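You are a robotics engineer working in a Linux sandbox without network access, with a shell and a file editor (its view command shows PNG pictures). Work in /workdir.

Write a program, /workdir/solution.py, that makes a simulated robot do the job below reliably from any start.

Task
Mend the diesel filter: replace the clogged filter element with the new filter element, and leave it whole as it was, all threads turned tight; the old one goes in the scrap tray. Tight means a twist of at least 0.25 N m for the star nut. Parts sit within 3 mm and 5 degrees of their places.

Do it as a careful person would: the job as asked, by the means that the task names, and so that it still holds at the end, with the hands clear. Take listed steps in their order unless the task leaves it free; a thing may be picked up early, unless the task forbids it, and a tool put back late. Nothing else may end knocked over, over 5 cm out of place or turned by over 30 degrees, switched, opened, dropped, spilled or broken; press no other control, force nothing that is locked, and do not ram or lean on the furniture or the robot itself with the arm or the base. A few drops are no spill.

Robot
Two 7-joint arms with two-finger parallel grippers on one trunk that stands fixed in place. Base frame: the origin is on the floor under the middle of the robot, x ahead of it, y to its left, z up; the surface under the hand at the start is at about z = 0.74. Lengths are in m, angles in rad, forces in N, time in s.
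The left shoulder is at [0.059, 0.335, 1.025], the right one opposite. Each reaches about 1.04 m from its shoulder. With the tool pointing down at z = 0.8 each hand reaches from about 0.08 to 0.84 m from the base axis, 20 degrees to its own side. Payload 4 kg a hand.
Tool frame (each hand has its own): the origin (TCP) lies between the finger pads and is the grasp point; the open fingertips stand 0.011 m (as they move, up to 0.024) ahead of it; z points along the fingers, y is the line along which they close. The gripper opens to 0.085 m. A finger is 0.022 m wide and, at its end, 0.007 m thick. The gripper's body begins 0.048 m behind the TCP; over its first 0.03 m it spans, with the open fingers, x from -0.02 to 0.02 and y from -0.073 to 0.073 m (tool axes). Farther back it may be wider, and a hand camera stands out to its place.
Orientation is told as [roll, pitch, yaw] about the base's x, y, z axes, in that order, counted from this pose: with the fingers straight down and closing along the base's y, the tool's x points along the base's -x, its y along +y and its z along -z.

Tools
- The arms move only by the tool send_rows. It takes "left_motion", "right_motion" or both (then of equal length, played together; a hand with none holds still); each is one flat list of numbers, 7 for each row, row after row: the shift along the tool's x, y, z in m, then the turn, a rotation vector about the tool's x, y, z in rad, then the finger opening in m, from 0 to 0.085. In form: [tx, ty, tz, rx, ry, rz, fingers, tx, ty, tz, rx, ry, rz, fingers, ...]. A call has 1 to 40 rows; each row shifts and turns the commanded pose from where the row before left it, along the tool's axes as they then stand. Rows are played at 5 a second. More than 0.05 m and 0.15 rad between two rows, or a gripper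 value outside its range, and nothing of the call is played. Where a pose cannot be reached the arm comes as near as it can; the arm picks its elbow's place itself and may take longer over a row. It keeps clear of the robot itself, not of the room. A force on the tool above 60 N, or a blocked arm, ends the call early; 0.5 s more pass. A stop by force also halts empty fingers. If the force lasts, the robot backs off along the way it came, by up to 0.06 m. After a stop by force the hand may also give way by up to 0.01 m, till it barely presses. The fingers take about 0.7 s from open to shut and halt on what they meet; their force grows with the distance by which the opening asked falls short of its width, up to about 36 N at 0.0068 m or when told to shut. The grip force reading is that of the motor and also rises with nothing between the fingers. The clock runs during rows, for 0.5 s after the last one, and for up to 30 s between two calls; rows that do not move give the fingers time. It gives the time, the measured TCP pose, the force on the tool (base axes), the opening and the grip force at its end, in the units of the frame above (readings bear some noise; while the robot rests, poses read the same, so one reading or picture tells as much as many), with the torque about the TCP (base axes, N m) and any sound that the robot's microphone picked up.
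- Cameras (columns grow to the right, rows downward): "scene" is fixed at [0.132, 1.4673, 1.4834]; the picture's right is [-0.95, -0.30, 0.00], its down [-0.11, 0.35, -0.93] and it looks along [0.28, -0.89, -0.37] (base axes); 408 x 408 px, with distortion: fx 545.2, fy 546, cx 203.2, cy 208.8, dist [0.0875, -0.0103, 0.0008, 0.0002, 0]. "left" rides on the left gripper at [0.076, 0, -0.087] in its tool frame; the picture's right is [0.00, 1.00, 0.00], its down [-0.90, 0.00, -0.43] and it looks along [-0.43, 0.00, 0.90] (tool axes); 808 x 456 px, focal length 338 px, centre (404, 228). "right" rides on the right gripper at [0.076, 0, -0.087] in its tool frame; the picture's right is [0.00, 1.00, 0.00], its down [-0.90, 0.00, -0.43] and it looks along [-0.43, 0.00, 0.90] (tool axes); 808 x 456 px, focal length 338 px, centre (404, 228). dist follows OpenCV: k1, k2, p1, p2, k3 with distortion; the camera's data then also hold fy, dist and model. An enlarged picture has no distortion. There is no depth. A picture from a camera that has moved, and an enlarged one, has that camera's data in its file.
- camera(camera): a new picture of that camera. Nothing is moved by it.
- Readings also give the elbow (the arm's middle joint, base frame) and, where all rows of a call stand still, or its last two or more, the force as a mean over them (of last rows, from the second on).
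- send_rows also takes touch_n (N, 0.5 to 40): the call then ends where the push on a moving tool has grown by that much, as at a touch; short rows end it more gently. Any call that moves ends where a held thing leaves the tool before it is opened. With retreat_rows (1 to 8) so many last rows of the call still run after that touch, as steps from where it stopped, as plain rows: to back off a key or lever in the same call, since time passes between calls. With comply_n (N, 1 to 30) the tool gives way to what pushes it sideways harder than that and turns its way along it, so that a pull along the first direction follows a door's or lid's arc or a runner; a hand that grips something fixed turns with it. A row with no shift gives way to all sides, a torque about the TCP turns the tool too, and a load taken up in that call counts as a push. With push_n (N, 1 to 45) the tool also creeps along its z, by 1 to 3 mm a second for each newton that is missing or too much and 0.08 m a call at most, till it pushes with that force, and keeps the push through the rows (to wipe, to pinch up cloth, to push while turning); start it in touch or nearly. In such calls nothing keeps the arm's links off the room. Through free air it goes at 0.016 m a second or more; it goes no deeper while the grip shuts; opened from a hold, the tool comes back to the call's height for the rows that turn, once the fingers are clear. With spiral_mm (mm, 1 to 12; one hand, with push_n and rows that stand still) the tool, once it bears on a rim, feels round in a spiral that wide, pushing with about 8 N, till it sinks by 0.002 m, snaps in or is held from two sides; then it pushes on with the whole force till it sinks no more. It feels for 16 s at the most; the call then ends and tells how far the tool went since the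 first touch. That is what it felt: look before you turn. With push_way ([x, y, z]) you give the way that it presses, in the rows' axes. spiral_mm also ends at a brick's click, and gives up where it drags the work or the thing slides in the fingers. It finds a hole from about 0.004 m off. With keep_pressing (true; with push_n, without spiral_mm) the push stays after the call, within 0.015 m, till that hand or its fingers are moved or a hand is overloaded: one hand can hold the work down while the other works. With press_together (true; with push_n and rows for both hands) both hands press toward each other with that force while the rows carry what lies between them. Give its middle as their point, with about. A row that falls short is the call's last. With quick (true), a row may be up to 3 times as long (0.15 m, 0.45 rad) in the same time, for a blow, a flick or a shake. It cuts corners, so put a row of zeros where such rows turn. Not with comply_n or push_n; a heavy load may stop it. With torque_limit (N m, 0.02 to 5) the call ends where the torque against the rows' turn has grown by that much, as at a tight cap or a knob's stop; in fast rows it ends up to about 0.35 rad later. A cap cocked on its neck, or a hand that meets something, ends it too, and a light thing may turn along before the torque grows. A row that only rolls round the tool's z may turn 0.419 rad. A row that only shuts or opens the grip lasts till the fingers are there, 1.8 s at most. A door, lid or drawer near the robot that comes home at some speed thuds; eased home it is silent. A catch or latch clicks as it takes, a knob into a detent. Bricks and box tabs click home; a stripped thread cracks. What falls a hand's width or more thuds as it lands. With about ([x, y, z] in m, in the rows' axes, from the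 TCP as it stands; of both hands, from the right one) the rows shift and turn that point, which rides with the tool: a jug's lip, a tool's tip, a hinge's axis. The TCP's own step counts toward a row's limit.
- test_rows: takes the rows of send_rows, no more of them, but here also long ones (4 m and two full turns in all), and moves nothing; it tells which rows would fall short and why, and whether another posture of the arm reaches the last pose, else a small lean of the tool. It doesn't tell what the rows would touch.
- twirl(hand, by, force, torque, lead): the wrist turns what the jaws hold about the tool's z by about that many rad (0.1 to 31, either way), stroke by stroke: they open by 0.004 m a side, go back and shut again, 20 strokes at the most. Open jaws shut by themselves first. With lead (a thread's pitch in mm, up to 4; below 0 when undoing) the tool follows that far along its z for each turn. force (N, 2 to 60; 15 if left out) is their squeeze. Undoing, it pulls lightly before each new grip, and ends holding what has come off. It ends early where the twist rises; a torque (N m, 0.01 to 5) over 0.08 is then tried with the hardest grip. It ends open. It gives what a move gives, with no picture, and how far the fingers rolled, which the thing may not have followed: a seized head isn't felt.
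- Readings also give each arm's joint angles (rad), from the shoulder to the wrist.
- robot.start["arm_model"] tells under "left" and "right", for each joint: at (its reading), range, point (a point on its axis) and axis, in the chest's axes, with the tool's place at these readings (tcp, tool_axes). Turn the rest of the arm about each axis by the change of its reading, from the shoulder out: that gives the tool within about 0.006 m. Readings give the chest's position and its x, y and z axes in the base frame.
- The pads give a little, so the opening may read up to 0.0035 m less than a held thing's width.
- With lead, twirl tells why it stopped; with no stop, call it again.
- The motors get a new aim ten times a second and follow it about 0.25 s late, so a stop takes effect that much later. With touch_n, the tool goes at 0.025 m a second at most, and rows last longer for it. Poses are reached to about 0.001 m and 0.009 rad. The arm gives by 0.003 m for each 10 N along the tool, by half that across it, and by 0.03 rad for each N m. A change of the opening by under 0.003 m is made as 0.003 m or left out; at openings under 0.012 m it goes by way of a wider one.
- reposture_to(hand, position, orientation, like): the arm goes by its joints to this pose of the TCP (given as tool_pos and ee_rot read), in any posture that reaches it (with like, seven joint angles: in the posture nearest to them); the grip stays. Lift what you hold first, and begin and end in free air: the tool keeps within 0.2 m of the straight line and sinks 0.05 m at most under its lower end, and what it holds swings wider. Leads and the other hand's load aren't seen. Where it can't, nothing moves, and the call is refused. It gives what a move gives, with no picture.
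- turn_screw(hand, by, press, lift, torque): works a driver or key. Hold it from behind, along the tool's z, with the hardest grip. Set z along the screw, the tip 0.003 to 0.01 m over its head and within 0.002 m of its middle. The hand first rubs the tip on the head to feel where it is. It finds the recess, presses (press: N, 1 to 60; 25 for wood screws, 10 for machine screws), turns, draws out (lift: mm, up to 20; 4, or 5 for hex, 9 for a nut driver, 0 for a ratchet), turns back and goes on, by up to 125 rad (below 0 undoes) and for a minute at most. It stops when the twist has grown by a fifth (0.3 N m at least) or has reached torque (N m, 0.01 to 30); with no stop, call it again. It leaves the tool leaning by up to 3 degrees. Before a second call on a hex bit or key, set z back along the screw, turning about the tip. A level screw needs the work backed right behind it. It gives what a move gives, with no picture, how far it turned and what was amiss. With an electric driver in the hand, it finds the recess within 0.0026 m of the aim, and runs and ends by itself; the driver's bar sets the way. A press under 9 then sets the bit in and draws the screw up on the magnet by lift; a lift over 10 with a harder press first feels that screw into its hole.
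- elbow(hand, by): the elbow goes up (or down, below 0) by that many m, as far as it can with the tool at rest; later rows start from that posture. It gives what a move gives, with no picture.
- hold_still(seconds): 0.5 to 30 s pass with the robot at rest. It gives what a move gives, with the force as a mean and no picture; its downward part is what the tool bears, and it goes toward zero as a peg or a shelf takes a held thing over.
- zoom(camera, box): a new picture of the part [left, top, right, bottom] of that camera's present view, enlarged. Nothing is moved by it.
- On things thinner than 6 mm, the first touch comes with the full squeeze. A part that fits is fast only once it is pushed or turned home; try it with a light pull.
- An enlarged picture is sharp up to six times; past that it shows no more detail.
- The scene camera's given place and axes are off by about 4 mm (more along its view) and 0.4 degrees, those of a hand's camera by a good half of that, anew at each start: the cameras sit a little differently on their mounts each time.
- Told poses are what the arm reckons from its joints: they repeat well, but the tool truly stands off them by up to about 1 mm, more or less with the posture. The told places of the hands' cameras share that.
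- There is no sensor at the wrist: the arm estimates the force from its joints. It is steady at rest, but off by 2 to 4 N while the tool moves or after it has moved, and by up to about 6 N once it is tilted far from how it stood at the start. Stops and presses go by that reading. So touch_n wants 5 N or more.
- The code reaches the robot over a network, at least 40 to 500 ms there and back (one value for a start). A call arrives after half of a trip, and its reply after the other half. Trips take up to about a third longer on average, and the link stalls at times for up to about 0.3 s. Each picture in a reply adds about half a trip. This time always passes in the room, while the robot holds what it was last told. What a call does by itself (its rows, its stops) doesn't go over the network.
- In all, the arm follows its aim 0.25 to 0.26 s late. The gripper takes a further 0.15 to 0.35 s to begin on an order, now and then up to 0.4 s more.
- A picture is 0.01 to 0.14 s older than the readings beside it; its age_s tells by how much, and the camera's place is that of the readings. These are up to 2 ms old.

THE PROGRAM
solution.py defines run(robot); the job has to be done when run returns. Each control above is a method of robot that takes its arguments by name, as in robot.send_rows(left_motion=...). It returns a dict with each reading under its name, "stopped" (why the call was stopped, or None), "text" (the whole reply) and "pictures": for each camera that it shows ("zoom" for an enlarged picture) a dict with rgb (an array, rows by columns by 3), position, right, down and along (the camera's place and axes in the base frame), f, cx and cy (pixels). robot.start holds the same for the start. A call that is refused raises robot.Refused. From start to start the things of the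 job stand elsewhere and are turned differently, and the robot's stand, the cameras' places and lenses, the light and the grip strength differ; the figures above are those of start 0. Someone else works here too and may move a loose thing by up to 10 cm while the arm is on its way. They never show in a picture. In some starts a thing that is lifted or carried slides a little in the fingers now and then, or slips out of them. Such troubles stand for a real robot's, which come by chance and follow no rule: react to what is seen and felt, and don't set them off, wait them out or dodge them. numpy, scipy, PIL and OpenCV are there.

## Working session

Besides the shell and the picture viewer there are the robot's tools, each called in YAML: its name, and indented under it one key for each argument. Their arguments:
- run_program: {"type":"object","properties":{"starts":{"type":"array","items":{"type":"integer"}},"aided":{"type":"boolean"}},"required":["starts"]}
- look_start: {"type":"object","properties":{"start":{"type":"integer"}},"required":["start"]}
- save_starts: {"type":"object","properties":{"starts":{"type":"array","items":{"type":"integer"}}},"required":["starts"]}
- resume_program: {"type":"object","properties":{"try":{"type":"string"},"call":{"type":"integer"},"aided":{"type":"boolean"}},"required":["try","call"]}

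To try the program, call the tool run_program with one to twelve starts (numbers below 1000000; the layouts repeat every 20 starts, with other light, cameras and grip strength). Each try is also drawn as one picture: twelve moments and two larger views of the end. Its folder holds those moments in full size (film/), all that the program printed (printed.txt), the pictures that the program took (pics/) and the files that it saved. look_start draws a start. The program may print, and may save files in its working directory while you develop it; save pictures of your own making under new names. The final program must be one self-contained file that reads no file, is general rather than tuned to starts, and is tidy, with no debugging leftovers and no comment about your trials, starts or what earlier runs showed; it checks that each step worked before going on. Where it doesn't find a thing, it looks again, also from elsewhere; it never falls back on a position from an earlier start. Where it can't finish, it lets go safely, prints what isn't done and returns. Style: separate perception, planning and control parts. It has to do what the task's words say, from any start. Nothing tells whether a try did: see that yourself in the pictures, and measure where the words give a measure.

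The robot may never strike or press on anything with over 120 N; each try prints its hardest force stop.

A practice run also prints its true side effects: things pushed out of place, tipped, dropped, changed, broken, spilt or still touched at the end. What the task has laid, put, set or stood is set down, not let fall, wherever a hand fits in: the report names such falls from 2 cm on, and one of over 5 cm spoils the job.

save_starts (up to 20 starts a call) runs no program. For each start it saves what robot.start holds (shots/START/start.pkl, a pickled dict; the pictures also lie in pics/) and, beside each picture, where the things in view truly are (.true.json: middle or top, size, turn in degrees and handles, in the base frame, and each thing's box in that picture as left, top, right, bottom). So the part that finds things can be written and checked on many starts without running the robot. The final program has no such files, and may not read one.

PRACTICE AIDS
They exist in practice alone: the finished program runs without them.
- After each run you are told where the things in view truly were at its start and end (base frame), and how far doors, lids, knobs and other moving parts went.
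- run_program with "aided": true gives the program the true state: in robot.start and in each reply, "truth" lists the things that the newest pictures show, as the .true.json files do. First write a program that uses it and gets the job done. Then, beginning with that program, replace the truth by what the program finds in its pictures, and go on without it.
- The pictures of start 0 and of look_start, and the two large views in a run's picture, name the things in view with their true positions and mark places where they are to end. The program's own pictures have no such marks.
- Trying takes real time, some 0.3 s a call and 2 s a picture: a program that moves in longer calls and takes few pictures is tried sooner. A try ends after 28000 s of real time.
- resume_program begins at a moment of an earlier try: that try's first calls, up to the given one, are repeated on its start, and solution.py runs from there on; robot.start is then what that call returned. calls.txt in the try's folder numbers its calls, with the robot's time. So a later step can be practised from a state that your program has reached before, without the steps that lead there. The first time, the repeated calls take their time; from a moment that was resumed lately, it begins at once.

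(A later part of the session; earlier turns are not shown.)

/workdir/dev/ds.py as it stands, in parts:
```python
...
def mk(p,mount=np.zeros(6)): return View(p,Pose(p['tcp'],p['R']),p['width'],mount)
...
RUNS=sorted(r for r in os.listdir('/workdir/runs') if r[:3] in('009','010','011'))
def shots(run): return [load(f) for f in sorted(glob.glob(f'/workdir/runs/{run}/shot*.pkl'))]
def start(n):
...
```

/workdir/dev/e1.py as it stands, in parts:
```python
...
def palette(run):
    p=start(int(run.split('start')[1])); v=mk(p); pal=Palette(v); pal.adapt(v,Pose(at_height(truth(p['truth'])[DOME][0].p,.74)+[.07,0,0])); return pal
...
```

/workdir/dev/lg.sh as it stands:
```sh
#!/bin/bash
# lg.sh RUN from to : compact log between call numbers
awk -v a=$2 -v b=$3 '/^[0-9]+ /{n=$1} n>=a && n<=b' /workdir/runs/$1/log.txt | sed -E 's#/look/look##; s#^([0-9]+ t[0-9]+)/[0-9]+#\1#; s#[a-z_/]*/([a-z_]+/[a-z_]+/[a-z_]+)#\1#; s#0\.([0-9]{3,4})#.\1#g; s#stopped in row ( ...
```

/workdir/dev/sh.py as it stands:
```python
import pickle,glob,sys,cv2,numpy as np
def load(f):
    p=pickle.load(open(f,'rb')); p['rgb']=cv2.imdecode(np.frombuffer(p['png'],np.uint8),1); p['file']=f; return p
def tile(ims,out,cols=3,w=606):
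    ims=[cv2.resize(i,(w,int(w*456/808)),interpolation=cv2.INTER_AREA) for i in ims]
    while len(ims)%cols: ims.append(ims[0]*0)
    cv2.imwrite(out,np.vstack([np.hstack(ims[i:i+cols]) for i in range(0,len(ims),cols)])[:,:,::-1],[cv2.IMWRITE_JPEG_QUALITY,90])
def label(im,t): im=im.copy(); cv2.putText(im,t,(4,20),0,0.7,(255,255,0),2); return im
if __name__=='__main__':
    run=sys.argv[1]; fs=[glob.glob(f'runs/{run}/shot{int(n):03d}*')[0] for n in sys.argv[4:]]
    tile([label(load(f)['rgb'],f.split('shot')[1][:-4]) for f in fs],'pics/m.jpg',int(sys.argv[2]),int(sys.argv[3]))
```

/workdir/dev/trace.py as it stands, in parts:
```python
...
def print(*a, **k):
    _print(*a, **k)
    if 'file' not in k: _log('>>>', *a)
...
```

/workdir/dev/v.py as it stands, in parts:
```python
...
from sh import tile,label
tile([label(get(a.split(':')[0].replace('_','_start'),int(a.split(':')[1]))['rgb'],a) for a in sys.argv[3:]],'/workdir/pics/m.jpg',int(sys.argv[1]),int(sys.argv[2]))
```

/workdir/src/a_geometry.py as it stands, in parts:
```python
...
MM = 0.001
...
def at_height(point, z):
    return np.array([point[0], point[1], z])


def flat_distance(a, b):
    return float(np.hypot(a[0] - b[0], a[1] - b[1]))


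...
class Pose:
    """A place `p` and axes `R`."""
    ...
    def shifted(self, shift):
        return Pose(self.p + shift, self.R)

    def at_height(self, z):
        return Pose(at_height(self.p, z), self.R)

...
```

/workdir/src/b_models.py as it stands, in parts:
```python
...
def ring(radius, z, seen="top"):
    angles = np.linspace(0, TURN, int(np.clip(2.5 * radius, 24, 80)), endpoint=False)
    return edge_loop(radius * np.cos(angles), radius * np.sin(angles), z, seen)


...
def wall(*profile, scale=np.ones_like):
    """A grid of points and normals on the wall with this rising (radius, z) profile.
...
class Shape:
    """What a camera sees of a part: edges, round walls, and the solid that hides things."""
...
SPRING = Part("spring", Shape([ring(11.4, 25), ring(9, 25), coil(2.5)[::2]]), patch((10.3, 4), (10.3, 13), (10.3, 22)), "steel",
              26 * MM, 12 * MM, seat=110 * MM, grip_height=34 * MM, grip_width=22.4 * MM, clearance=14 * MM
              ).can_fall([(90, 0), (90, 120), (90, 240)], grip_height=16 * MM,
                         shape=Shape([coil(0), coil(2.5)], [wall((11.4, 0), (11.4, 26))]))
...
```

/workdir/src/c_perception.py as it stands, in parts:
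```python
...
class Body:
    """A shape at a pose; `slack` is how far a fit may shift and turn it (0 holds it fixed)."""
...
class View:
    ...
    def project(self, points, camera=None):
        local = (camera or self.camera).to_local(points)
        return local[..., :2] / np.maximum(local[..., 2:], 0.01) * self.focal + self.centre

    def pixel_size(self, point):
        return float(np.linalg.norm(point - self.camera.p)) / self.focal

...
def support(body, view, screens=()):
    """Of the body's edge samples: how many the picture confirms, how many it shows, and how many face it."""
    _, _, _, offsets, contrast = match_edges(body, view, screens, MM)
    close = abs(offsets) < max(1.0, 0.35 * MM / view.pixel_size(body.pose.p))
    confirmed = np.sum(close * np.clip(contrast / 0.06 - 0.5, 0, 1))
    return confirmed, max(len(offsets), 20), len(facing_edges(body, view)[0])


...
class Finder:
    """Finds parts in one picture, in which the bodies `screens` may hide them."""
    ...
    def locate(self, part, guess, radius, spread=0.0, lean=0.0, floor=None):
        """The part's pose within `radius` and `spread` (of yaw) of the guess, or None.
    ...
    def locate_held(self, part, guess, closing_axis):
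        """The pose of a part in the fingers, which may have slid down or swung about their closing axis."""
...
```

```bash
cd /workdir; for s in 72 73 74 75 76 77 78 79 40 41 43 45; do echo "== $s: $(grep -E 'INJECT|left the tool' runs/030_start$s/log.txt | cut -c1-110 | tr '\n' '|')"; done; dev/lg.sh 030_start73 196 272 200 | grep -v 'NONE near' | cut -c1-200 | tail -95
```

```text
== 72: INJECT star nut 3|
== 73: INJECT star nut 3|
== 74: INJECT star nut 7|
== 75: INJECT star nut 0|227 t498/684 fasten/start_on_stud/pick/grasp/approach/stand_up/travel/move 32  p 0.3863 -0.0330 0.7888 r -0.00|
== 76: INJECT pressure plate 3|
== 77: 128 t282/434 put_on/start_on_stud/enter_stud/carry/travel/move 13  p 0.4745 0.3395 0.9751 r 0.009 -0.003 -3.13|
== 78: INJECT pressure plate 6|
== 79: INJECT pressure plate 1|
== 40: INJECT clogged element 2|
== 41: INJECT clogged element 6|
== 43: INJECT new element 4|
== 45: INJECT dome 3|
215 test_rows every row is in reach
216 test_rows every row is in reach
217 t469 stand_up/travel/move 32  p .3593 -.0655 .8259 r -.002 -.298 -.368 F 0.3 -0.4 0.5 Mz 0.05 w .0622 j7 1.777 j13 0.8 -0.3
218 t473 lower_round/lower_to/feel 15 {'touch_n': 6.0} p .3588 -.0648 .7660 r -.001 -.298 -.367 F 0.2 -0.9 -1.2 Mz 0.18 w .0622 j7 1.607 j13 0.9 -0.2
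219 t475 stand_up/shut_on/set_fingers 1  p .3589 -.0650 .7661 r .000 -.298 -.367 F 0.5 -0.5 -1.6 Mz 0.16 w .0411 j7 1.607 j13 0.9 -0.2
220 t476 approach/stand_up/move 3  p .3586 -.0653 .7858 r -.001 -.300 -.367 F -0.7 -1.4 -2.8 Mz 0.11 w .0411 j7 1.66 j13 0.9 -0.2
221 t485 stand_up/travel/move 40  p .3854 -.0775 1.0004 r -.001 .935 2.669 F -1.5 0.0 -2.0 Mz 0.25 w .0411 j7 0.07 j13 2.1 1.3
222 t491 stand_up/travel/move 14  p .3901 -.0796 .7847 r -.007 1.131 -3.134 F 0.3 -0.6 -3.2 Mz 0.15 w .0411 j7 .173 j13 1.6 0.2
223 t494 stand_up/lower_to/feel 12 {'touch_n': 6.0} p .3899 -.0794 .7611 r .002 1.135 -3.126 F -1.1 -0.4 -2.6 Mz 0.15 w .0411 j7 .122 j13 1.6 0.2 STOP11 touch
224 t496 stand_up/regroup/set_fingers 1  p .3899 -.0793 .7610 r .002 1.135 -3.126 F -0.9 -0.2 -3.3 Mz 0.14 w .0851 j7 .122 j13 1.6 0.2
225 t498 stand_up/regroup/wait hold_still {'seconds': 1.0} p .3899 -.0793 .7611 r .002 1.135 -3.126 F -0.9 -0.3 -3.4 Mz 0.15 w .0851 j7 .122 j13 1.6 0.2
226 t500 regroup/rise_to/move 10  p .3900 -.0793 .9705 r .002 1.133 -3.124 F 0.6 -0.1 -0.9 Mz 0.08 w .0851 j7 .654 j13 1.6 0.2
227 t504 follow_filter/travel/move 15  p .5238 -.0679 1.0795 r .002 .037 2.424 F 1.0 -2.3 -0.1 Mz 0.06 w .0851 j7 2.934 j13 0.5 -0.8
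228 zoom #64 stand_up/regroup/follow_filter
  T star nut .393 -0.08 0.74 -107.0 0
  locate filter bowl 1.0s .5363 -.0780 .7525 yaw 0.7 lean 0.0 moved 0.1 0.5 0.5 m 137 err 1.3 1.0 0.5
229 t508 tour/travel/move 6  p .3887 -.0786 1.0798 r 2.241 F 1.5 -1.9 -0.2 Mz 0.2 w .0851 j7 2.787 j13 0.5 -1.0
230 camera #65 regroup/search/scan
  locate star nut 0.7s .3943 -.0766 .7361 yaw 37.6 lean 0.0 moved 5.6 2.2 -3.9 m 57 err 1.3 3.4 -3.9
  locate star nut 0.8s .3951 -.0763 .7678 yaw -69.3 lean 175.1 moved 6.4 2.5 2.8 m 31 err 2.1 3.7 27.8
  locate star nut 0.9s .3943 -.0801 .7710 yaw 73.7 lean 166.9 moved 9.8 -1.3 0.4 m 32 err 1.3 -0.1 31.0
  locate star nut 1.0s .3894 -.0863 .7456 yaw 44.9 lean 36.5 moved 9.6 -7.5 -1.7 m 35 err -3.6 -6.3 5.6
  locate star nut 1.1s .3903 -.0867 .7463 yaw 107.7 lean 36.1 moved 11.6 -8.0 -1.7 m 34 err -2.7 -6.7 6.3
231 zoom #66 regroup/search/scan
  locate star nut 0.5s .3945 -.0774 .7397 yaw 38.0 lean 0.0 moved 0.2 -0.8 -0.3 m 48 err 1.5 2.6 -0.3
  locate star nut 0.6s .3951 -.0783 .7728 yaw 1.9 lean 172.7 moved 0.8 -1.7 7.8 m 31 err 2.1 1.7 32.8
  locate star nut 0.5s .3964 -.0791 .7742 yaw 145.9 lean 167.5 moved 6.3 -2.5 3.6 m 33 err 3.4 0.9 34.2
  locate star nut 0.4s .4029 -.0807 .7454 yaw 178.3 lean 30.5 moved 17.6 -4.1 -1.8 m 27 err 9.9 -0.7 5.4
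  locate star nut 0.6s .3906 -.0867 .7453 yaw 105.3 lean 38.2 moved 6.3 -10.1 -2.7 m 21 err -2.4 -6.7 5.3
  locate star nut 0.0s .3933 -.0756 .7312 yaw 38.1 lean 0.0 moved -1.0 1.0 -4.9 m 40 err 0.3 4.4 -8.8
232 t522 hover_over/travel/move 19  p .3938 -.0776 .9748 r -1.531 F 1.1 -1.8 -1.0 Mz 0.02 w .0851 j7 .407 j13 0.6 -0.5
233 t523 approach/hover_over/set_fingers 1  p .3938 -.0776 .9747 r -1.532 F 1.1 -1.8 -0.8 Mz 0.01 w .0625 j7 .407 j13 0.6 -0.5
234 zoom #67 hover_over/sight/glance
  locate star nut 0.6s .3945 -.0777 .7402 yaw 37.8 lean 0.0 moved 0.0 -0.3 0.5 m 55 err 1.5 2.3 0.2
235 t526 grasp/travel/move 6  p .3933 -.0782 .8597 r -1.540 F 0.4 -1.4 -0.7 Mz 0.07 w .0625 j7 .337 j13 0.6 -0.5
236 t532 lower_round/lower_to/feel 23 {'touch_n': 6.0} p .3932 -.0781 .7700 r -1.540 F 0.7 -1.3 0.8 Mz 0.09 w .0625 j7 .284 j13 0.6 -0.4
237 zoom #68 pick/grasp/glance
  locate star nut 0.5s .3944 -.0782 .7397 yaw 37.9 lean 0.0 moved -0.2 -0.4 -0.5 m 54 err 1.4 1.8 -0.3
238 t534 pick/grasp/move 2  p .3933 -.0782 .7702 r -1.540 F 0.7 -1.3 0.6 Mz 0.1 w .0625 j7 .284 j13 0.6 -0.4
239 t536 grasp/shut_on/set_fingers 1  p .3934 -.0783 .7699 r -1.540 F 0.6 -1.0 2.1 Mz 0.09 w .0396 j7 .283 j13 0.6 -0.4
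240 t537 start_on_stud/pick/move 4  p .3930 -.0782 .7897 r -1.540 F 1.5 -2.3 -1.8 Mz -0.03 w .0396 j7 .291 j13 0.6 -0.5
241 t540 carry/travel/move 11  p .5346 -.0783 .9640 r -1.375 F -0.2 -1.4 -0.3 Mz 0.17 w .0396 j7 .464 j13 0.5 -0.5
242 zoom #69 enter_stud/sight_held/look
  T star nut .535 -0.08 .934 -97.0 1
  locate star nut 0.4s .5362 -.0788 .9337 yaw 47.3 lean 0.5 moved 0.3 -0.9 -0.0 m 38 err 1.2 1.2 -0.3
  locate star nut 0.3s .5362 -.0789 .9336 yaw 47.2 lean 0.7 moved 0.2 -1.1 4.9 m 38 err 1.2 1.1 -0.4
  locate star nut 0.0s .5362 -.0784 .9340 yaw 47.2 lean 0.3 moved -0.1 0.3 0.2 m 38 err 1.2 1.6 -0.0
  locate_held star nut 1.0s .5362 -.0784 .9340 yaw 47.2 lean 0.3 moved 0.2 -0.6 0.2 m 38 err 1.2 1.6 -0.0
243 t542 carry/travel/move 2  p .5342 -.0781 .9522 r -1.377 F 1.4 -1.6 -1.2 Mz 0.07 w .0396 j7 .457 j13 0.5 -0.5
244 t544 enter_stud/lower_to/feel 7 {'touch_n': 5.0} p .5348 -.0784 .9430 r -1.377 F 0.9 -2.0 0.8 Mz 0.11 w .0396 j7 .454 j13 0.5 -0.5 STOP7 touch
245 camera #70 fasten/start_on_stud/filter_in_place
  T star nut .535 -0.08 .913 -97.0 0
  share blue 0.89 0.55
246 t550 fasten/turn_nut/roll 15  p .5366 -.0794 .9425 r 1.979 F -0.7 -0.7 3.5 Mz -0.06 w .0396 j7 3.063 j13 0.4 -1.7 left hand out of reach, approached as far as the arm can: row 9 (row 9: joint 7 at
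>>> Trying again: a pose was out of reach.
247 t551 regroup/set_fingers 1  p .5366 -.0794 .9425 r 1.979 F 0.7 -0.9 0.2 Mz -0.08 w .0851 j7 3.061 j13 0.4 -1.7
248 t553 regroup/wait hold_still {'seconds': 1.0} p .5366 -.0794 .9425 r 1.979 F 0.7 -0.9 0.2 Mz -0.07 w .0851 j7 3.061 j13 0.4 -1.7
249 t554 regroup/rise_to/move 3  p .5383 -.0766 .9531 r 1.993 F 0.7 0.0 -2.5 Mz 0.02 w .0851 j7 3.061 j13 0.4 -1.8 left hand out of reach, approached as far as the arm can: row 2 (row 2: joint 7 at it
>>> Trying again: a pose was out of reach.
250 t556 regroup/wait hold_still {'seconds': 1.0} p .5381 -.0768 .9533 r 1.993 F 0.5 0.0 -2.4 Mz 0.0 w .0851 j7 3.061 j13 0.4 -1.8
251 t558 regroup/rise_to/move 2  p .5358 -.0768 .9695 r 1.993 F -2.4 -1.5 -0.4 Mz -0.01 w .0851 j7 3.065 j13 0.4 -2.0
252 t560 follow_filter/travel/move 5  p .5229 -.0675 1.0803 r .003 .043 2.428 F -0.6 -1.7 -0.3 Mz 0.13 w .0851 j7 2.728 j13 0.4 -1.8
253 zoom #71 regroup/follow_filter
  T star nut .535 -.079 .913 95.0 0
  locate filter bowl 0.8s .5363 -.0775 .7523 yaw 0.7 lean 0.0 moved 0.1 0.9 0.3 m 106 err 1.3 1.5 0.3
254 t562 tour/travel/move 2  p .5225 -.0686 1.0800 r .002 .042 2.426 F 0.4 -0.9 -0.4 Mz 0.11 w .0851 j7 2.733 j13 0.4 -1.8
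255 camera #72 regroup/search/scan
  locate star nut 0.1s .5361 -.0771 .9108 yaw 23.5 lean 0.0 moved -0.1 1.4 4.8 m 57 err 1.1 1.9 -2.2
  locate star nut 0.0s .5362 -.0772 .9116 yaw 23.5 lean 0.0 moved -0.0 1.3 -1.9 m 57 err 1.2 1.8 -1.4
256 zoom #73 regroup/search/scan
  locate star nut 0.1s .5360 -.0773 .9123 yaw 23.7 lean 0.0 moved -0.0 -0.3 1.5 m 57 err 1.0 1.7 -0.7
  locate star nut 0.1s .5360 -.0773 .9122 yaw 23.7 lean 0.0 moved -0.2 1.2 6.2 m 57 err 1.0 1.7 -0.8
  locate star nut 0.1s .5360 -.0773 .9124 yaw 23.7 lean 0.0 moved -0.2 1.1 -1.1 m 57 err 1.0 1.7 -0.6
257 t572 hover_over/travel/move 21  p .5370 -.0774 .9748 r -1.159 F 1.9 -1.3 0.6 Mz 0.12 w .0851 j7 .035 j13 0.4 -1.3
258 t574 approach/hover_over/set_fingers 1  p .5369 -.0775 .9750 r -1.159 F 1.8 -1.3 0.6 Mz 0.12 w .0622 j7 .035 j13 0.4 -1.3
259 zoom #74 hover_over/sight/glance
  locate star nut 0.4s .5362 -.0784 .9123 yaw 23.6 lean 0.0 moved 0.1 -1.0 -0.0 m 54 err 1.2 0.6 -0.7
260 t576 grasp/travel/move 2  p .5373 -.0786 .9725 r -1.159 F 1.3 -2.0 1.5 Mz 0.16 w .0622 j7 .035 j13 0.4 -1.3
261 t578 lower_round/lower_to/feel 8 {'touch_n': 6.0} p .5371 -.0782 .9425 r -1.159 F 1.9 0.4 -0.6 Mz 0.14 w .0622 j7 -.007 j13 0.4 -1.3
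262 zoom #75 grip_nut/grasp/glance
  locate star nut 0.4s .5360 -.0783 .9126 yaw 23.6 lean 0.0 moved -0.1 0.1 0.3 m 54 err 1.0 0.7 -0.4
263 t580 grip_nut/grasp/move 2  p .5370 -.0783 .9426 r -1.159 F 1.9 0.5 -0.5 Mz 0.13 w .0622 j7 -.007 j13 0.4 -1.3
264 t582 grasp/shut_on/set_fingers 1  p .5363 -.0789 .9431 r -1.162 F -0.6 -0.6 -1.3 Mz 0.14 w .0396 j7 -.003 j13 0.4 -1.3
265 t587 screw_stroke/turn_nut/roll 15 {'torque_limit': 0.5} p .5347 -.0789 .9424 r 1.950 F 3.9 -5.8 2.4 Mz -0.04 w .0396 j7 3.072 j13 0.4 -2.0 left hand out of reach, approached as far as the arm can
>>> Trying again: a pose was out of reach.
266 t589 regroup/set_fingers 1  p .5349 -.0788 .9424 r 1.950 F 0.7 -1.1 -0.1 Mz -0.02 w .0851 j7 3.074 j13 0.4 -2.0
267 t591 regroup/wait hold_still {'seconds': 1.0} p .5349 -.0788 .9424 r 1.950 F 0.7 -1.0 -0.2 Mz -0.03 w .0851 j7 3.074 j13 0.4 -2.0
268 t592 regroup/rise_to/move 3  p .5349 -.0788 .9424 r 1.950 F 0.7 -1.0 -0.1 Mz -0.01 w .0851 j7 3.074 j13 0.4 -2.0 left hand out of reach, approached as far as the arm can: row 1 (row 1: joint 7 at 
>>> Trying again: a pose was out of reach.
269 t594 regroup/wait hold_still {'seconds': 1.0} p .5349 -.0788 .9424 r 1.950 F 0.6 -1.0 -0.1 Mz -0.02 w .0851 j7 3.074 j13 0.4 -2.0
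270 t594 regroup/rise_to/move 3  p .5349 -.0788 .9424 r 1.950 F 0.6 -1.0 -0.1 Mz -0.02 w .0851 j7 3.074 j13 0.4 -2.0 left hand out of reach, approached as far as the arm can: row 1 (row 1: joint 7 at 
>>> Stopped: a pose was out of reach. Not done: screw the star nut tight; check that the clogged element is still in the tray.
271 t595 withdraw/rise_to/move 3  p .5349 -.0788 .9424 r 1.950 F 0.5 -1.0 -0.2 Mz -0.02 w .0851 j7 3.074 j13 0.4 -2.0 left hand out of reach, approached as far as the arm can: row 1 (row 1: joint 7 at
>>> The hand may not be clear: a pose was out of reach.
mount -1.0 0.1 3.2 -2.5 -2.4 -10.7
```

```bash
cd /workdir; grep -n 'fit_spring' runs/030_start76/log.txt | head -1 | cut -c1-60; n=$(grep 'fit_spring' runs/030_start76/log.txt | head -1 | cut -d' ' -f1); grep 'T spring\|T pressure' runs/030_start76/log.txt | head -20; dev/lg.sh 030_start76 $n $((n+42)) 170 | grep -v 'NONE near' | grep -v test_rows | cut -c1-170 | head -110
```

```text
294:185 t382/569 fit_spring/hover_over/travel/move 2  p 0.58
      T pressure plate 0.585 0.02 0.858 -90.0 0
      T spring 0.585 0.02 0.862 -90.0 0
INJECT pressure plate 3
      T pressure plate 0.648 0.177 0.769 31.0 150
      T spring 0.653 0.197 0.763 0.0 90
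      T pressure plate 0.582 0.203 0.752 158.0 0
      T pressure plate 0.584 0.019 0.927 141.0 0
      T pressure plate 0.584 0.02 0.904 141.0 0
      T pressure plate 0.585 0.019 0.858 141.0 0
      T spring 0.586 0.187 0.752 158.0 0
      T spring 0.584 0.018 0.935 142.0 0
      T spring 0.592 0.015 0.92 142.0 0
      T spring 0.548 0.042 0.934 140.0 4
      T spring 0.592 0.016 0.946 140.0 4
      T spring 0.597 0.013 0.93 140.0 4
      T spring 0.546 0.042 0.933 139.0 7
      T spring 0.596 0.013 0.956 139.0 7
      T spring 0.596 0.012 0.928 139.0 7
      T spring 0.547 0.042 0.933 138.0 7
      T spring 0.597 0.012 0.954 138.0 7
185 t382 hover_over/travel/move 2  p .5851 .0185 .9743 r 2.604 F -2.1 -1.3 -0.1 Mz 0.05 w .0696 j7 .042 j13 0.6 0.1
186 zoom #52 hover_over/sight/glance
  locate pressure plate 0.1s .5859 .0191 .8577 yaw -0.0 lean 0.0 moved 0.1 0.0 0.4 m 45 err 0.9 0.1 -0.3
187 zoom #53 fit_spring
  share brass 0.80 0.80
188 t384 tour/travel/move 5  p .5854 .0188 1.0802 r 2.604 F -1.4 -0.7 0.5 Mz 0.03 w .0696 j7 0.03 j13 0.6 0.1
189 camera #54 fit_spring/search/scan
  locate spring 0.3s .6547 .1975 .7514 yaw -0.0 lean 0.0 moved 68.8 178.5 -11.6 m 26 err 1.7 0.5 1.4
190 zoom #55 fit_spring/search/scan
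  locate spring 0.3s .6549 .1961 .7494 yaw -0.0 lean 0.0 moved 0.1 -1.4 -2.6 m 12 err 1.9 -0.9 -0.6
  locate spring 0.4s .6545 .1808 .7624 yaw 88.3 lean 89.0 moved 12.8 -16.8 -1.0 m 39 err 1.9 -3.2 -0.3
  locate spring 0.4s .6549 .2110 .7626 yaw 92.7 lean 92.3 moved 13.1 13.5 -0.8 m 40 err 1.9 1.0 -0.9
  locate spring 0.4s .6550 .1844 .7621 yaw -89.4 lean 89.0 moved 13.3 -13.2 -1.3 m 41 err 2.0 0.4 -0.6
  locate spring 0.0s .6543 .1947 .7533 yaw -0.0 lean 0.0 moved -0.4 -2.8 1.9 m 15 err 1.3 -2.3 3.3
191 t389 sight_stud/travel/move 5  p .5859 .0184 .9650 r 2.604 F -0.3 0.8 0.6 Mz -0.09 w .0696 j7 .038 j13 0.6 0.1
192 zoom #56 start_on_stud/sight_stud/sight_filter
  locate filter bowl 0.4s .5862 .0193 .7521 yaw -0.4 lean 0.0 moved -0.0 0.3 0.1 m 179 err 1.2 -0.7 0.1
193 t392 hover_over/travel/move 10  p .6551 .2180 .9752 r 2.944 F -0.2 -0.8 0.4 Mz 0.01 w .0696 j7 .075 j13 0.2 0.2
194 t394 approach/hover_over/set_fingers 1  p .6551 .2179 .9754 r 2.944 F -0.3 -0.6 0.3 Mz 0.01 w .0444 j7 .075 j13 0.2 0.2
195 zoom #57 hover_over/sight/glance
  locate spring 0.4s .6541 .1840 .7627 yaw -86.9 lean 88.8 moved -0.9 -0.4 0.5 m 29 err 0.6 -0.0 -0.1
196 t397 tour/travel/move 9  p .5857 .0187 1.0794 r 2.602 F -1.7 -0.5 2.0 Mz 0.09 w .0444 j7 .035 j13 0.6 0.1
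197 camera #58 approach/stand_up/free_spots
198 t401 hover_over/travel/move 9  p .6531 .2176 .9752 r 2.948 F -1.7 0.0 0.8 Mz 0.12 w .0444 j7 .073 j13 0.3 0.2
199 zoom #59 hover_over/sight/glance
  locate spring 0.3s .6546 .1840 .7631 yaw -85.8 lean 87.8 moved 0.5 0.1 0.4 m 35 err 1.0 0.0 0.6
202 t408 stand_up/travel/move 26  p .6533 .2072 .8368 r .000 -.447 -1.524 F -0.4 0.7 0.8 Mz -0.02 w .0444 j7 -1.182 j13 0.1 0.3
203 t411 lower_round/lower_to/feel 16 {'touch_n': 6.0} p .6533 .2062 .7769 r .000 -.447 -1.522 F -0.4 2.0 1.5 Mz 0.1 w .0444 j7 -1.112 j13 0.1 0.2
204 t413 stand_up/shut_on/set_fingers 1  p .6532 .2060 .7788 r .000 -.447 -1.524 F -1.8 2.9 3.8 Mz 0.04 w .0223 j7 -1.112 j13 0.1 0.2
205 t414 approach/stand_up/move 4  p .6537 .2067 .7975 r .000 -.447 -1.524 F -0.8 2.7 1.5 Mz -0.08 w .0223 j7 -1.136 j13 0.1 0.2
206 t423 stand_up/travel/move 40  p .5809 .2012 .9717 r .005 1.080 1.975 F -1.5 2.8 2.5 Mz -0.16 w .0223 j7 1.403 j13 -1.0 -1.3
207 t425 stand_up/travel/move 7  p .5806 .2011 .7996 r .007 1.077 1.978 F -1.6 2.5 0.9 Mz -0.16 w .0223 j7 1.58 j13 -0.9 -1.1
208 t428 stand_up/lower_to/feel 12 {'touch_n': 6.0} p .5812 .2016 .7728 r .000 1.079 1.971 F -0.3 1.5 1.0 Mz -0.1 w .0221 j7 1.609 j13 -0.9 -1.1 STOP12 touch
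209 t430 stand_up/regroup/set_fingers 1  p .5811 .2016 .7727 r .000 1.080 1.970 F -0.3 1.8 0.2 Mz -0.12 w .0848 j7 1.609 j13 -0.9 -1.1
210 t431 stand_up/regroup/wait hold_still {'seconds': 1.0} p .5811 .2016 .7727 r .000 1.080 1.970 F -0.3 1.6 0.3 Mz -0.11 w .0848 j7 1.609 j13 -0.9 -1.1
211 t434 regroup/rise_to/move 9  p .5804 .2010 .9698 r .000 1.080 1.969 F -0.2 1.7 2.0 Mz -0.19 w .0848 j7 1.365 j13 -1.0 -1.3
212 t437 follow_filter/travel/move 14  p .5857 .0197 1.0801 r 2.597 F -0.7 -0.4 0.3 Mz -0.09 w .0848 j7 -.058 j13 0.5 -0.3
213 zoom #60 stand_up/regroup/follow_filter
  T spring .586 .187 .752 158.0 0
  locate filter bowl 0.8s .5861 .0191 .7525 yaw -0.4 lean 0.0 moved -0.1 -0.2 0.5 m 238 err 1.1 -0.9 0.5
214 t440 tour/travel/move 8  p .5803 .2016 1.0797 r 2.885 F -0.2 0.4 1.1 Mz -0.01 w .0848 j7 -.068 j13 0.1 -0.2
215 camera #61 regroup/search/scan
  locate spring 0.3s .5867 .1869 .7512 yaw -0.0 lean 0.0 moved 5.7 -14.6 -0.8 m 39 err 0.7 -0.1 -0.8
216 zoom #62 regroup/search/scan
  locate spring 0.2s .5865 .1865 .7506 yaw -0.0 lean 0.0 moved -0.3 -0.4 -1.4 m 17 err 0.5 -0.5 -1.4
  locate spring 0.0s .5857 .1871 .7492 yaw -0.0 lean 0.0 moved -1.1 0.2 -1.9 m 12 err -0.3 0.1 -2.8
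217 t445 hover_over/travel/move 5  p .5855 .1865 .9746 r 2.868 F 0.8 1.0 1.1 Mz -0.08 w .0848 j7 -.093 j13 0.1 -0.2
218 t446 approach/hover_over/set_fingers 1  p .5855 .1865 .9745 r 2.868 F 0.8 0.9 1.1 Mz -0.08 w .0449 j7 -.093 j13 0.1 -0.2
219 zoom #63 hover_over/sight/glance
  locate spring 0.1s .5867 .1872 .7477 yaw -0.0 lean 0.0 moved 0.2 0.6 -2.9 m 18 err 0.7 0.2 -4.3
220 t448 grasp/travel/move 6  p .5864 .1873 .8595 r 2.868 F -1.1 1.5 1.0 Mz -0.11 w .0449 j7 -.115 j13 0.1 -0.2
221 t453 lower_round/lower_to/feel 20 {'touch_n': 6.0} p .5859 .1876 .7812 r 2.868 F -1.1 -0.1 3.0 Mz -0.01 w .0449 j7 -.152 j13 0.1 -0.2
222 zoom #64 pick/grasp/glance
  locate spring 0.3s .5866 .1875 .7483 yaw -0.0 lean 0.0 moved -0.1 0.4 0.6 m 30 err 0.6 0.5 -3.7
223 t454 pick/grasp/move 2  p .5859 .1875 .7824 r 2.868 F -1.1 -0.3 3.3 Mz -0.02 w .0449 j7 -.152 j13 0.1 -0.2
224 t456 grasp/shut_on/set_fingers 1  p .5859 .1875 .7824 r 2.868 F -1.2 -0.4 3.3 Mz -0.02 w .0228 j7 -.152 j13 0.1 -0.2
225 t457 start_on_stud/pick/move 4  p .5858 .1877 .8024 r 2.868 F -1.6 -0.2 0.9 Mz -0.1 w .0228 j7 -.145 j13 0.1 -0.2
226 t460 carry/travel/move 10  p .5843 .0193 .9656 r 2.602 F -0.6 0.6 0.6 Mz -0.13 w .0228 j7 -.101 j13 0.4 -0.3
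227 zoom #65 enter_stud/sight_held/look
  T spring .584 .018 .935 142.0 0
  locate spring 0.1s .5842 .0177 .9319 yaw -15.2 lean 1.3 moved -0.5 -1.2 0.4 m 19 err 0.2 -0.3 -3.1
  locate spring 0.0s .5823 .0200 .9278 yaw -15.2 lean 0.7 moved -2.4 1.2 1.3 m 22 err -1.7 2.0 -7.2
  locate spring 0.1s .5790 .0209 .9211 yaw -15.3 lean 1.6 moved -5.8 2.1 -0.4 m 28 err -5.0 2.9 -13.9
  locate spring 0.0s .5780 .0220 .9199 yaw -15.2 lean 0.3 moved -1.0 1.1 -1.3 m 28 err -6.0 4.0 -15.1
  locate_held spring 0.3s .5780 .0220 .9199 yaw -15.2 lean 0.3 moved -6.8 3.2 -11.7 m 28 err -6.0 4.0 -15.1
```

```bash
cd /workdir; cat > dev/crop.py <<'E'
# crop.py name cols size run:shot ... : crops round a thing's true place, with the model drawn beside
from e1 import *
from sh import tile,label
name=sys.argv[1]; ims=[]
for a in sys.argv[4:]:
    run=a.split(':')[0].replace('_','_start'); p=get(run,int(a.split(':')[1])); v=mk(p,p['mount'])
    t=[t for t in p['truth'] if name in t['name']][0]; c=np.array(t['centre']); u=v.project(c); r=float(os.environ.get('R',.028))/v.pixel_size(c); S=int(sys.argv[3])
    M=np.array([[S/2/r,0,S/2-u[0]*S/2/r],[0,S/2/r,S/2-u[1]*S/2/r]]); ims.append(label(cv2.warpAffine(p['rgb'],M,(S,S),flags=cv2.INTER_CUBIC),a))
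    print(a,{k:t[k] for k in t if k not in('box','name')})
tile(ims,'/workdir/pics/m.jpg',int(sys.argv[2]),int(sys.argv[3]))
E
python3 dev/crop.py spring 3 420 030_76:57 030_76:59 030_76:62 030_76:63 030_76:64 030_76:65 | cut -c1-260
```

```text
030_76:57 {'centre': [0.653, 0.197, 0.763], 'size': [0.023, 0.023, 0.026], 'yaw': 0.0, 'tilt': 90, 'foot_top_z': [0.747, 0.779]}
030_76:59 {'centre': [0.653, 0.197, 0.763], 'size': [0.023, 0.023, 0.026], 'yaw': 0.0, 'tilt': 90, 'foot_top_z': [0.747, 0.779]}
030_76:62 {'centre': [0.586, 0.187, 0.765], 'size': [0.023, 0.023, 0.026], 'yaw': 158.0, 'tilt': 0, 'foot_top_z': [0.752, 0.778]}
030_76:63 {'centre': [0.586, 0.187, 0.765], 'size': [0.023, 0.023, 0.026], 'yaw': 158.0, 'tilt': 0, 'foot_top_z': [0.752, 0.778]}
030_76:64 {'centre': [0.586, 0.187, 0.765], 'size': [0.023, 0.023, 0.026], 'yaw': 158.0, 'tilt': 0, 'foot_top_z': [0.752, 0.778]}
030_76:65 {'centre': [0.584, 0.018, 0.948], 'size': [0.023, 0.023, 0.026], 'yaw': 142.0, 'tilt': 0, 'foot_top_z': [0.935, 0.961]}
```

View /workdir/pics/m.jpg

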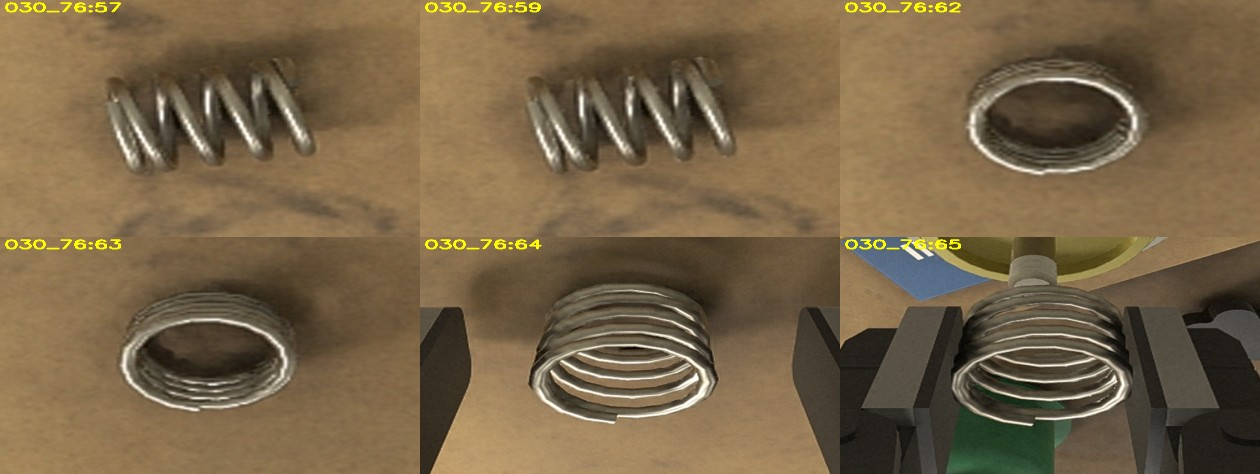

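```bash
cd /workdir/dev; cat > e13.py <<'E'
from e1 import *
V={'old':SPRING.shape,
 'a':Shape([ring(11.4,24,'far'),ring(11.4,2,'near'),ring(9,24,'near')],[wall((11.4,2),(11.4,24))]),
 'b':Shape([ring(11.4,24,'far'),ring(11.4,2,'near')],[wall((11.4,2),(11.4,24))]),
 'c':Shape([ring(11.4,24,'far'),ring(11.4,2,'near'),ring(9,24,'near'),ring(9,2,'far')],[wall((11.4,2),(11.4,24))])}
run='030_start76'; pal=palette(run)
for f in sorted(glob.glob(f'/workdir/runs/{run}/shot*.pkl'))[59:]:
    n=int(os.path.basename(f)[4:7]); p=get(run,n); t=[t for t in p['truth'] if 'spring' in t['name']]
    if not t or t[0]['tilt']>3: continue
    T=Pose(at_height(t[0]['centre'],t[0]['foot_top_z'][0])); F=Finder(mk(p,p['mount']),pal); o=f'{n} {p["tag"][:10]:10}'
    for k,S in V.items():
        P=replace(SPRING,shape=S,least_support=.3)
        q=F.locate_held(P,T.shifted([0,0,-.002]),p['R'][:,1]) if 'held' in p['tag'] else F.locate(P,T.shifted([.003,.002,-.002]),12*MM)
        if q is None: o+=f' | {k} None'; continue
        c,s,_=support(Body(S,q),F.view); o+=f' | {k} {c/s:.2f} '+' '.join(f'{x:5.1f}' for x in (q.p-T.p)*1e3)
    print(o)
E
python3 e13.py
```

```text
60 follow_fil | old 0.80   1.7  -0.0  -1.3 | a 0.86   2.1   1.2  -2.7 | b 0.85   2.1   1.3  -2.9 | c 0.78   2.1   1.3  -2.7
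61 scan       | old 0.92   0.5  -0.1  -2.4 | a 0.91   0.3   0.1  -1.8 | b 0.89   0.5   0.1  -1.5 | c 0.90   0.2   0.1  -1.3
62 scan       | old 0.62   0.2  -0.4  -3.1 | a 0.72  -0.3  -0.3  -6.3 | b 0.70  -0.8  -0.2  -7.8 | c 0.70  -0.3  -0.3  -5.7
63 glance     | old 0.65   0.4   0.2  -5.1 | a 0.85   0.4   0.2  -4.5 | b 0.85   0.2   0.3  -4.9 | c 0.75   0.5   0.1  -3.5
64 glance     | old 0.77   1.2   0.5  -2.7 | a 0.84   0.6   0.6  -2.5 | b 0.85   0.5   0.7  -2.6 | c 0.77   0.6   0.6  -2.5
65 sight_held | old 0.83  -4.0   2.5 -13.0 | a 0.87  -0.7   1.4  -5.2 | b 0.90  -3.0   2.8  -6.3 | c 0.76   1.2   0.4  -1.0
66 filter_in_ | old 0.70   1.1  -0.0  -1.6 | a 0.93   0.7   0.3  -1.2 | b 0.95   0.6   0.5  -1.4 | c 0.79   0.8   0.5  -1.3
84 glance     | old 0.79   0.7  -0.1  -2.3 | a 0.86  -1.3   0.9  -4.3 | b 0.89  -1.2   0.8  -4.3 | c 0.77  -1.3   0.9  -4.3
```

```bash
cd /workdir/dev; cat > e13.py <<'E'
from e1 import *
run='030_start76'; pal=palette(run); D=[]
for n in (61,62,63,64,65,66,84):
    p=get(run,n); t=[t for t in p['truth'] if 'spring' in t['name']]
    D.append((p,Pose(at_height(t[0]['centre'],t[0]['foot_top_z'][0])),Finder(mk(p,p['mount']),pal)))
for R,r,lo,hi in product((10.9,11.1,11.3),(8.4,8.8),(1.5,),(24,25)):
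    S=Shape([ring(R,hi,'far'),ring(R,lo,'near'),ring(r,hi,'near'),ring(r,lo,'far')],[wall((R,2),(R,24))]); o=f'{R} {r} {lo} {hi}'
    for p,T,F in D:
        P=replace(SPRING,shape=S,least_support=.3)
        q=F.locate_held(P,T.shifted([0,0,-.002]),p['R'][:,1]) if 'held' in p['tag'] else F.locate(P,T.shifted([.003,.002,0]),12*MM)
        if q is None: o+=f' | None'; continue
        c,s,_=support(Body(S,q),F.view); o+=f' | {c/s:.2f} {flat_distance(q.p,T.p)*1e3:.1f} {(q.p-T.p)[2]*1e3:4.1f}'
    print(o)
E
python3 e13.py
```

```text
10.9 8.4 1.5 24 | 0.86 1.1  3.2 | 0.70 0.6  0.5 | 0.57 1.6 -1.8 | 0.74 2.5  0.3 | 0.77 2.0  0.2 | 0.80 1.9  0.9 | 0.75 0.8 -0.1
10.9 8.4 1.5 25 | 0.80 1.3  3.2 | 0.71 0.6 -0.4 | 0.53 1.7 -0.1 | 0.74 2.5 -0.6 | 0.77 1.3 -4.2 | 0.65 1.0 -1.4 | 0.70 0.2 -2.1
10.9 8.8 1.5 24 | 0.87 0.4  2.3 | 0.84 0.6  0.5 | 0.74 2.2  3.2 | 0.79 2.3  0.2 | 0.81 2.1  0.4 | 0.68 1.9  0.6 | 0.79 0.5 -0.5
10.9 8.8 1.5 25 | 0.84 0.7  2.2 | 0.84 0.6 -0.3 | 0.73 2.1  2.0 | 0.82 1.9 -1.1 | 0.73 1.4 -1.2 | 0.77 1.0 -1.2 | 0.78 0.2 -2.0
11.1 8.4 1.5 24 | 0.79 1.2  2.6 | 0.63 0.8 -0.3 | 0.63 2.1  1.3 | 0.77 1.9 -0.6 | 0.76 1.1 -3.4 | 0.78 1.3 -0.0 | 0.78 0.3 -2.0
11.1 8.4 1.5 25 | 0.80 1.3  2.2 | 0.64 0.9 -0.8 | 0.61 2.4  1.8 | 0.70 1.7 -1.8 | 0.77 1.9 -5.4 | 0.63 7.9  0.0 | 0.62 0.2 -2.6
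11.1 8.8 1.5 24 | 0.88 0.7  2.1 | 0.78 0.4 -1.7 | 0.76 1.6  0.7 | 0.72 1.8 -0.7 | 0.75 1.2 -3.3 | 0.64 1.2 -0.3 | 0.81 0.5 -2.2
11.1 8.8 1.5 25 | 0.88 0.8  1.8 | 0.72 0.5 -1.8 | 0.70 1.6 -0.3 | 0.80 1.2 -2.1 | 0.77 1.0 -2.1 | 0.77 0.9 -2.1 | 0.79 0.9 -3.8
11.3 8.4 1.5 24 | 0.81 1.0  1.5 | 0.64 0.6 -2.0 | 0.65 1.9  0.1 | 0.76 1.0 -2.0 | 0.71 1.6 -4.2 | 0.75 0.8 -1.1 | 0.75 1.1 -3.7
11.3 8.4 1.5 25 | 0.84 1.1  1.0 | 0.63 0.7 -2.4 | 0.60 2.0 -0.5 | 0.72 0.9 -3.2 | 0.67 2.5 -6.4 | 0.61 7.7  2.2 | 0.62 0.6 -2.0
11.3 8.8 1.5 24 | 0.84 0.7  1.1 | 0.64 0.4 -2.9 | 0.73 1.2 -1.2 | 0.77 0.9 -2.1 | 0.76 1.2 -0.7 | 0.77 0.7 -1.3 | 0.77 1.4 -3.9
11.3 8.8 1.5 25 | 0.86 0.8  0.9 | 0.65 0.5 -3.2 | 0.68 1.4 -1.6 | 0.76 0.8 -3.3 | 0.73 2.5 -6.3 | 0.74 1.3 -3.1 | 0.69 1.6 -5.2
```

```bash
cd /workdir; n=$(grep 'fit_spring' runs/030_start79/log.txt | head -1 | cut -d' ' -f1); grep 'T spring\|T pressure\|INJ' runs/030_start79/log.txt | head -20; dev/lg.sh 030_start79 $n $((n+42)) 170 | grep -v 'NONE near' | cut -c1-170 | head -70; sed -i 's/tile(ims,.*/grid(ims,int(sys.argv[2]))/' dev/crop.py
```

```text
      T pressure plate 0.535 0.02 0.858 -90.0 0
      T spring 0.535 0.02 0.862 -90.0 0
      T pressure plate 0.395 0.13 0.765 -88.0 0
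      T spring 0.395 0.13 0.769 -88.0 0
      T pressure plate 0.397 0.14 0.74 -88.0 0
      T spring 0.396 0.141 0.744 -88.0 0
INJECT pressure plate 1
      T spring 0.432 0.105 0.753 -176.0 180
      T pressure plate 0.397 0.14 0.74 -86.0 0
      T pressure plate 0.537 0.02 0.927 -89.0 0
      T pressure plate 0.536 0.02 0.905 -89.0 0
      T pressure plate 0.535 0.021 0.858 -92.0 0
182 t376 hover_over/travel/move 2  p .5355 .0219 .9752 r 2.555 F -0.2 -0.7 -1.3 Mz -0.1 w .0697 j7 .202 j13 0.8 0.4
183 zoom #51 hover_over/sight/glance
  locate pressure plate 0.1s .5358 .0216 .8574 yaw -0.0 lean 0.0 moved 0.2 -0.0 -0.2 m 46 err 0.8 0.6 -0.6
184 zoom #52 fit_spring
  share brass 0.80 0.80
185 t378 tour/travel/move 5  p .5354 .0220 1.0797 r 2.555 F -0.4 -0.3 2.1 Mz -0.09 w .0697 j7 .171 j13 0.8 0.5
186 camera #53 fit_spring/search/scan
  locate spring 0.3s .4318 .1053 .7405 yaw -0.0 lean 0.0 moved -104.0 83.7 -22.5 m 32 err -0.2 0.3 0.5
187 zoom #54 fit_spring/search/scan
  locate spring 0.3s .4303 .1060 .7380 yaw -0.0 lean 0.0 moved -1.5 0.7 -2.0 m 39 err -1.7 1.0 -2.0
  locate spring 0.5s .4211 .1148 .7510 yaw -49.2 lean 90.5 moved 2.3 9.4 -0.4 m 38 err -2.4 -0.1 -2.1
  locate spring 0.5s .4394 .0991 .7508 yaw -26.4 lean 93.6 moved 20.6 -6.3 -0.6 m 40 err -3.0 1.8 -3.0
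  locate spring 0.5s .4205 .1149 .7507 yaw 148.4 lean 85.3 moved 1.7 9.6 -0.7 m 34 err -2.3 0.9 -1.2
  locate spring 0.0s .4305 .1059 .7385 yaw -0.0 lean 0.0 moved -1.3 0.6 -2.0 m 41 err -1.5 0.9 -1.5
188 t385 sight_stud/travel/move 8  p .5359 .0214 .9645 r -2.925 F -1.0 -0.5 3.4 Mz -0.15 w .0697 j7 -.524 j13 0.9 0.6
189 zoom #55 start_on_stud/sight_stud/sight_filter
  locate filter bowl 0.5s .5355 .0213 .7522 yaw 0.5 lean 0.0 moved -0.2 0.0 0.2 m 173 err 0.5 1.3 0.2
190 t388 hover_over/travel/move 8  p .4306 .1064 .9744 r -2.897 F 1.1 0.0 0.8 Mz -0.14 w .0697 j7 -.517 j13 1.0 0.7
191 t389 approach/hover_over/set_fingers 1  p .4307 .1062 .9743 r -2.897 F 1.2 0.1 0.7 Mz -0.13 w .0448 j7 -.517 j13 1.0 0.7
192 zoom #56 hover_over/sight/glance
  locate spring 0.1s .4314 .1053 .7362 yaw -0.0 lean 0.0 moved 0.9 -0.6 -2.3 m 23 err -0.6 0.3 -3.8
193 t391 grasp/travel/move 6  p .4318 .1060 .8589 r -3.095 F -1.6 0.6 3.2 Mz -0.09 w .0448 j7 -0.22 j13 0.9 0.6
194 t397 lower_round/lower_to/feel 23 {'touch_n': 6.0} p .4325 .1049 .7737 r -3.093 F -1.6 -0.5 3.6 Mz -0.12 w .0448 j7 -.131 j13 0.8 0.4 STOP23 touch
195 t398 lower_round/lower_to/feel 1 {'touch_n': 6.0} p .4323 .1044 .7733 r -3.094 F -0.6 -1.1 2.7 Mz -0.21 w .0448 j7 -0.12 j13 0.8 0.4 STOP1 touch
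>>> Trying again: the fingers met something on the way to the spring.
196 t399 regroup/set_fingers 1  p .4324 .1047 .7734 r -3.095 F -1.5 -1.2 2.5 Mz -0.22 w .0848 j7 -.131 j13 0.8 0.4
197 t401 regroup/wait hold_still {'seconds': 1.0} p .4324 .1047 .7734 r -3.095 F -1.4 -1.1 2.5 Mz -0.22 w .0848 j7 -.131 j13 0.8 0.4
198 t403 regroup/rise_to/move 9  p .4326 .1043 .9703 r -3.094 F -2.4 -0.5 0.5 Mz -0.17 w .0848 j7 -.339 j13 1.0 0.6
199 t406 sight_stud/travel/move 13  p .5358 .0209 .9640 r 1.758 F 0.1 -1.3 1.2 Mz 0.02 w .0848 j7 .915 j13 0.7 0.3
200 zoom #57 start_on_stud/sight_stud/sight_filter
  locate filter bowl 0.3s .5357 .0209 .7523 yaw 0.5 lean 0.0 moved 0.1 -0.4 0.3 m 203 err 0.7 0.9 0.3
201 t409 hover_over/travel/move 8  p .4319 .1048 .9752 r 1.786 F 1.0 -2.3 1.4 Mz -0.13 w .0848 j7 .902 j13 0.7 0.2
202 t411 approach/hover_over/set_fingers 1  p .4318 .1048 .9752 r 1.786 F 0.9 -2.4 1.4 Mz -0.13 w .0448 j7 .902 j13 0.7 0.2
203 zoom #58 hover_over/sight/glance
  locate spring 0.1s .4318 .1073 .7342 yaw -0.0 lean 0.0 moved 0.4 2.0 -2.0 m 12 err -0.2 2.3 -5.8
204 t413 tour/travel/move 7  p .5360 .0198 1.0791 r 2.558 F -0.4 -0.1 2.5 Mz -0.16 w .0448 j7 .147 j13 0.7 0.4
205 camera #59 approach/stand_up/free_spots
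206 t417 hover_over/travel/move 7  p .4316 .1073 .9752 r 1.995 F -1.0 -0.9 2.1 Mz -0.11 w .0448 j7 .714 j13 0.8 0.3
207 zoom #60 hover_over/sight/glance
  locate spring 0.1s .4315 .1071 .7339 yaw -0.0 lean 0.0 moved -0.3 -0.2 -0.3 m 19 err -0.5 2.1 -6.1
>>> Stopped: the spring lies where the hand can't take it. Not done: see that the spring sits on the pressure plate; fit the dome; screw the star nut tight; check that th
208 t419 withdraw/set_fingers 1  p .4319 .1070 .9752 r 1.997 F -1.0 -0.9 2.1 Mz -0.12 w .0848 j7 .712 j13 0.8 0.3
209 t420 withdraw/rise_to/move 2  p .4322 .1068 .9803 r 1.997 F -2.3 -0.4 0.1 Mz -0.06 w .0848 j7 0.71 j13 0.8 0.3
210 t422 withdraw/move 6  p .4318 .1060 1.1003 r 1.997 F -0.5 -2.5 0.4 Mz -0.16 w .0848 j7 .689 j13 0.8 0.3
mount -1.3 1.5 1.1 2.9 2.0 -10.2
```

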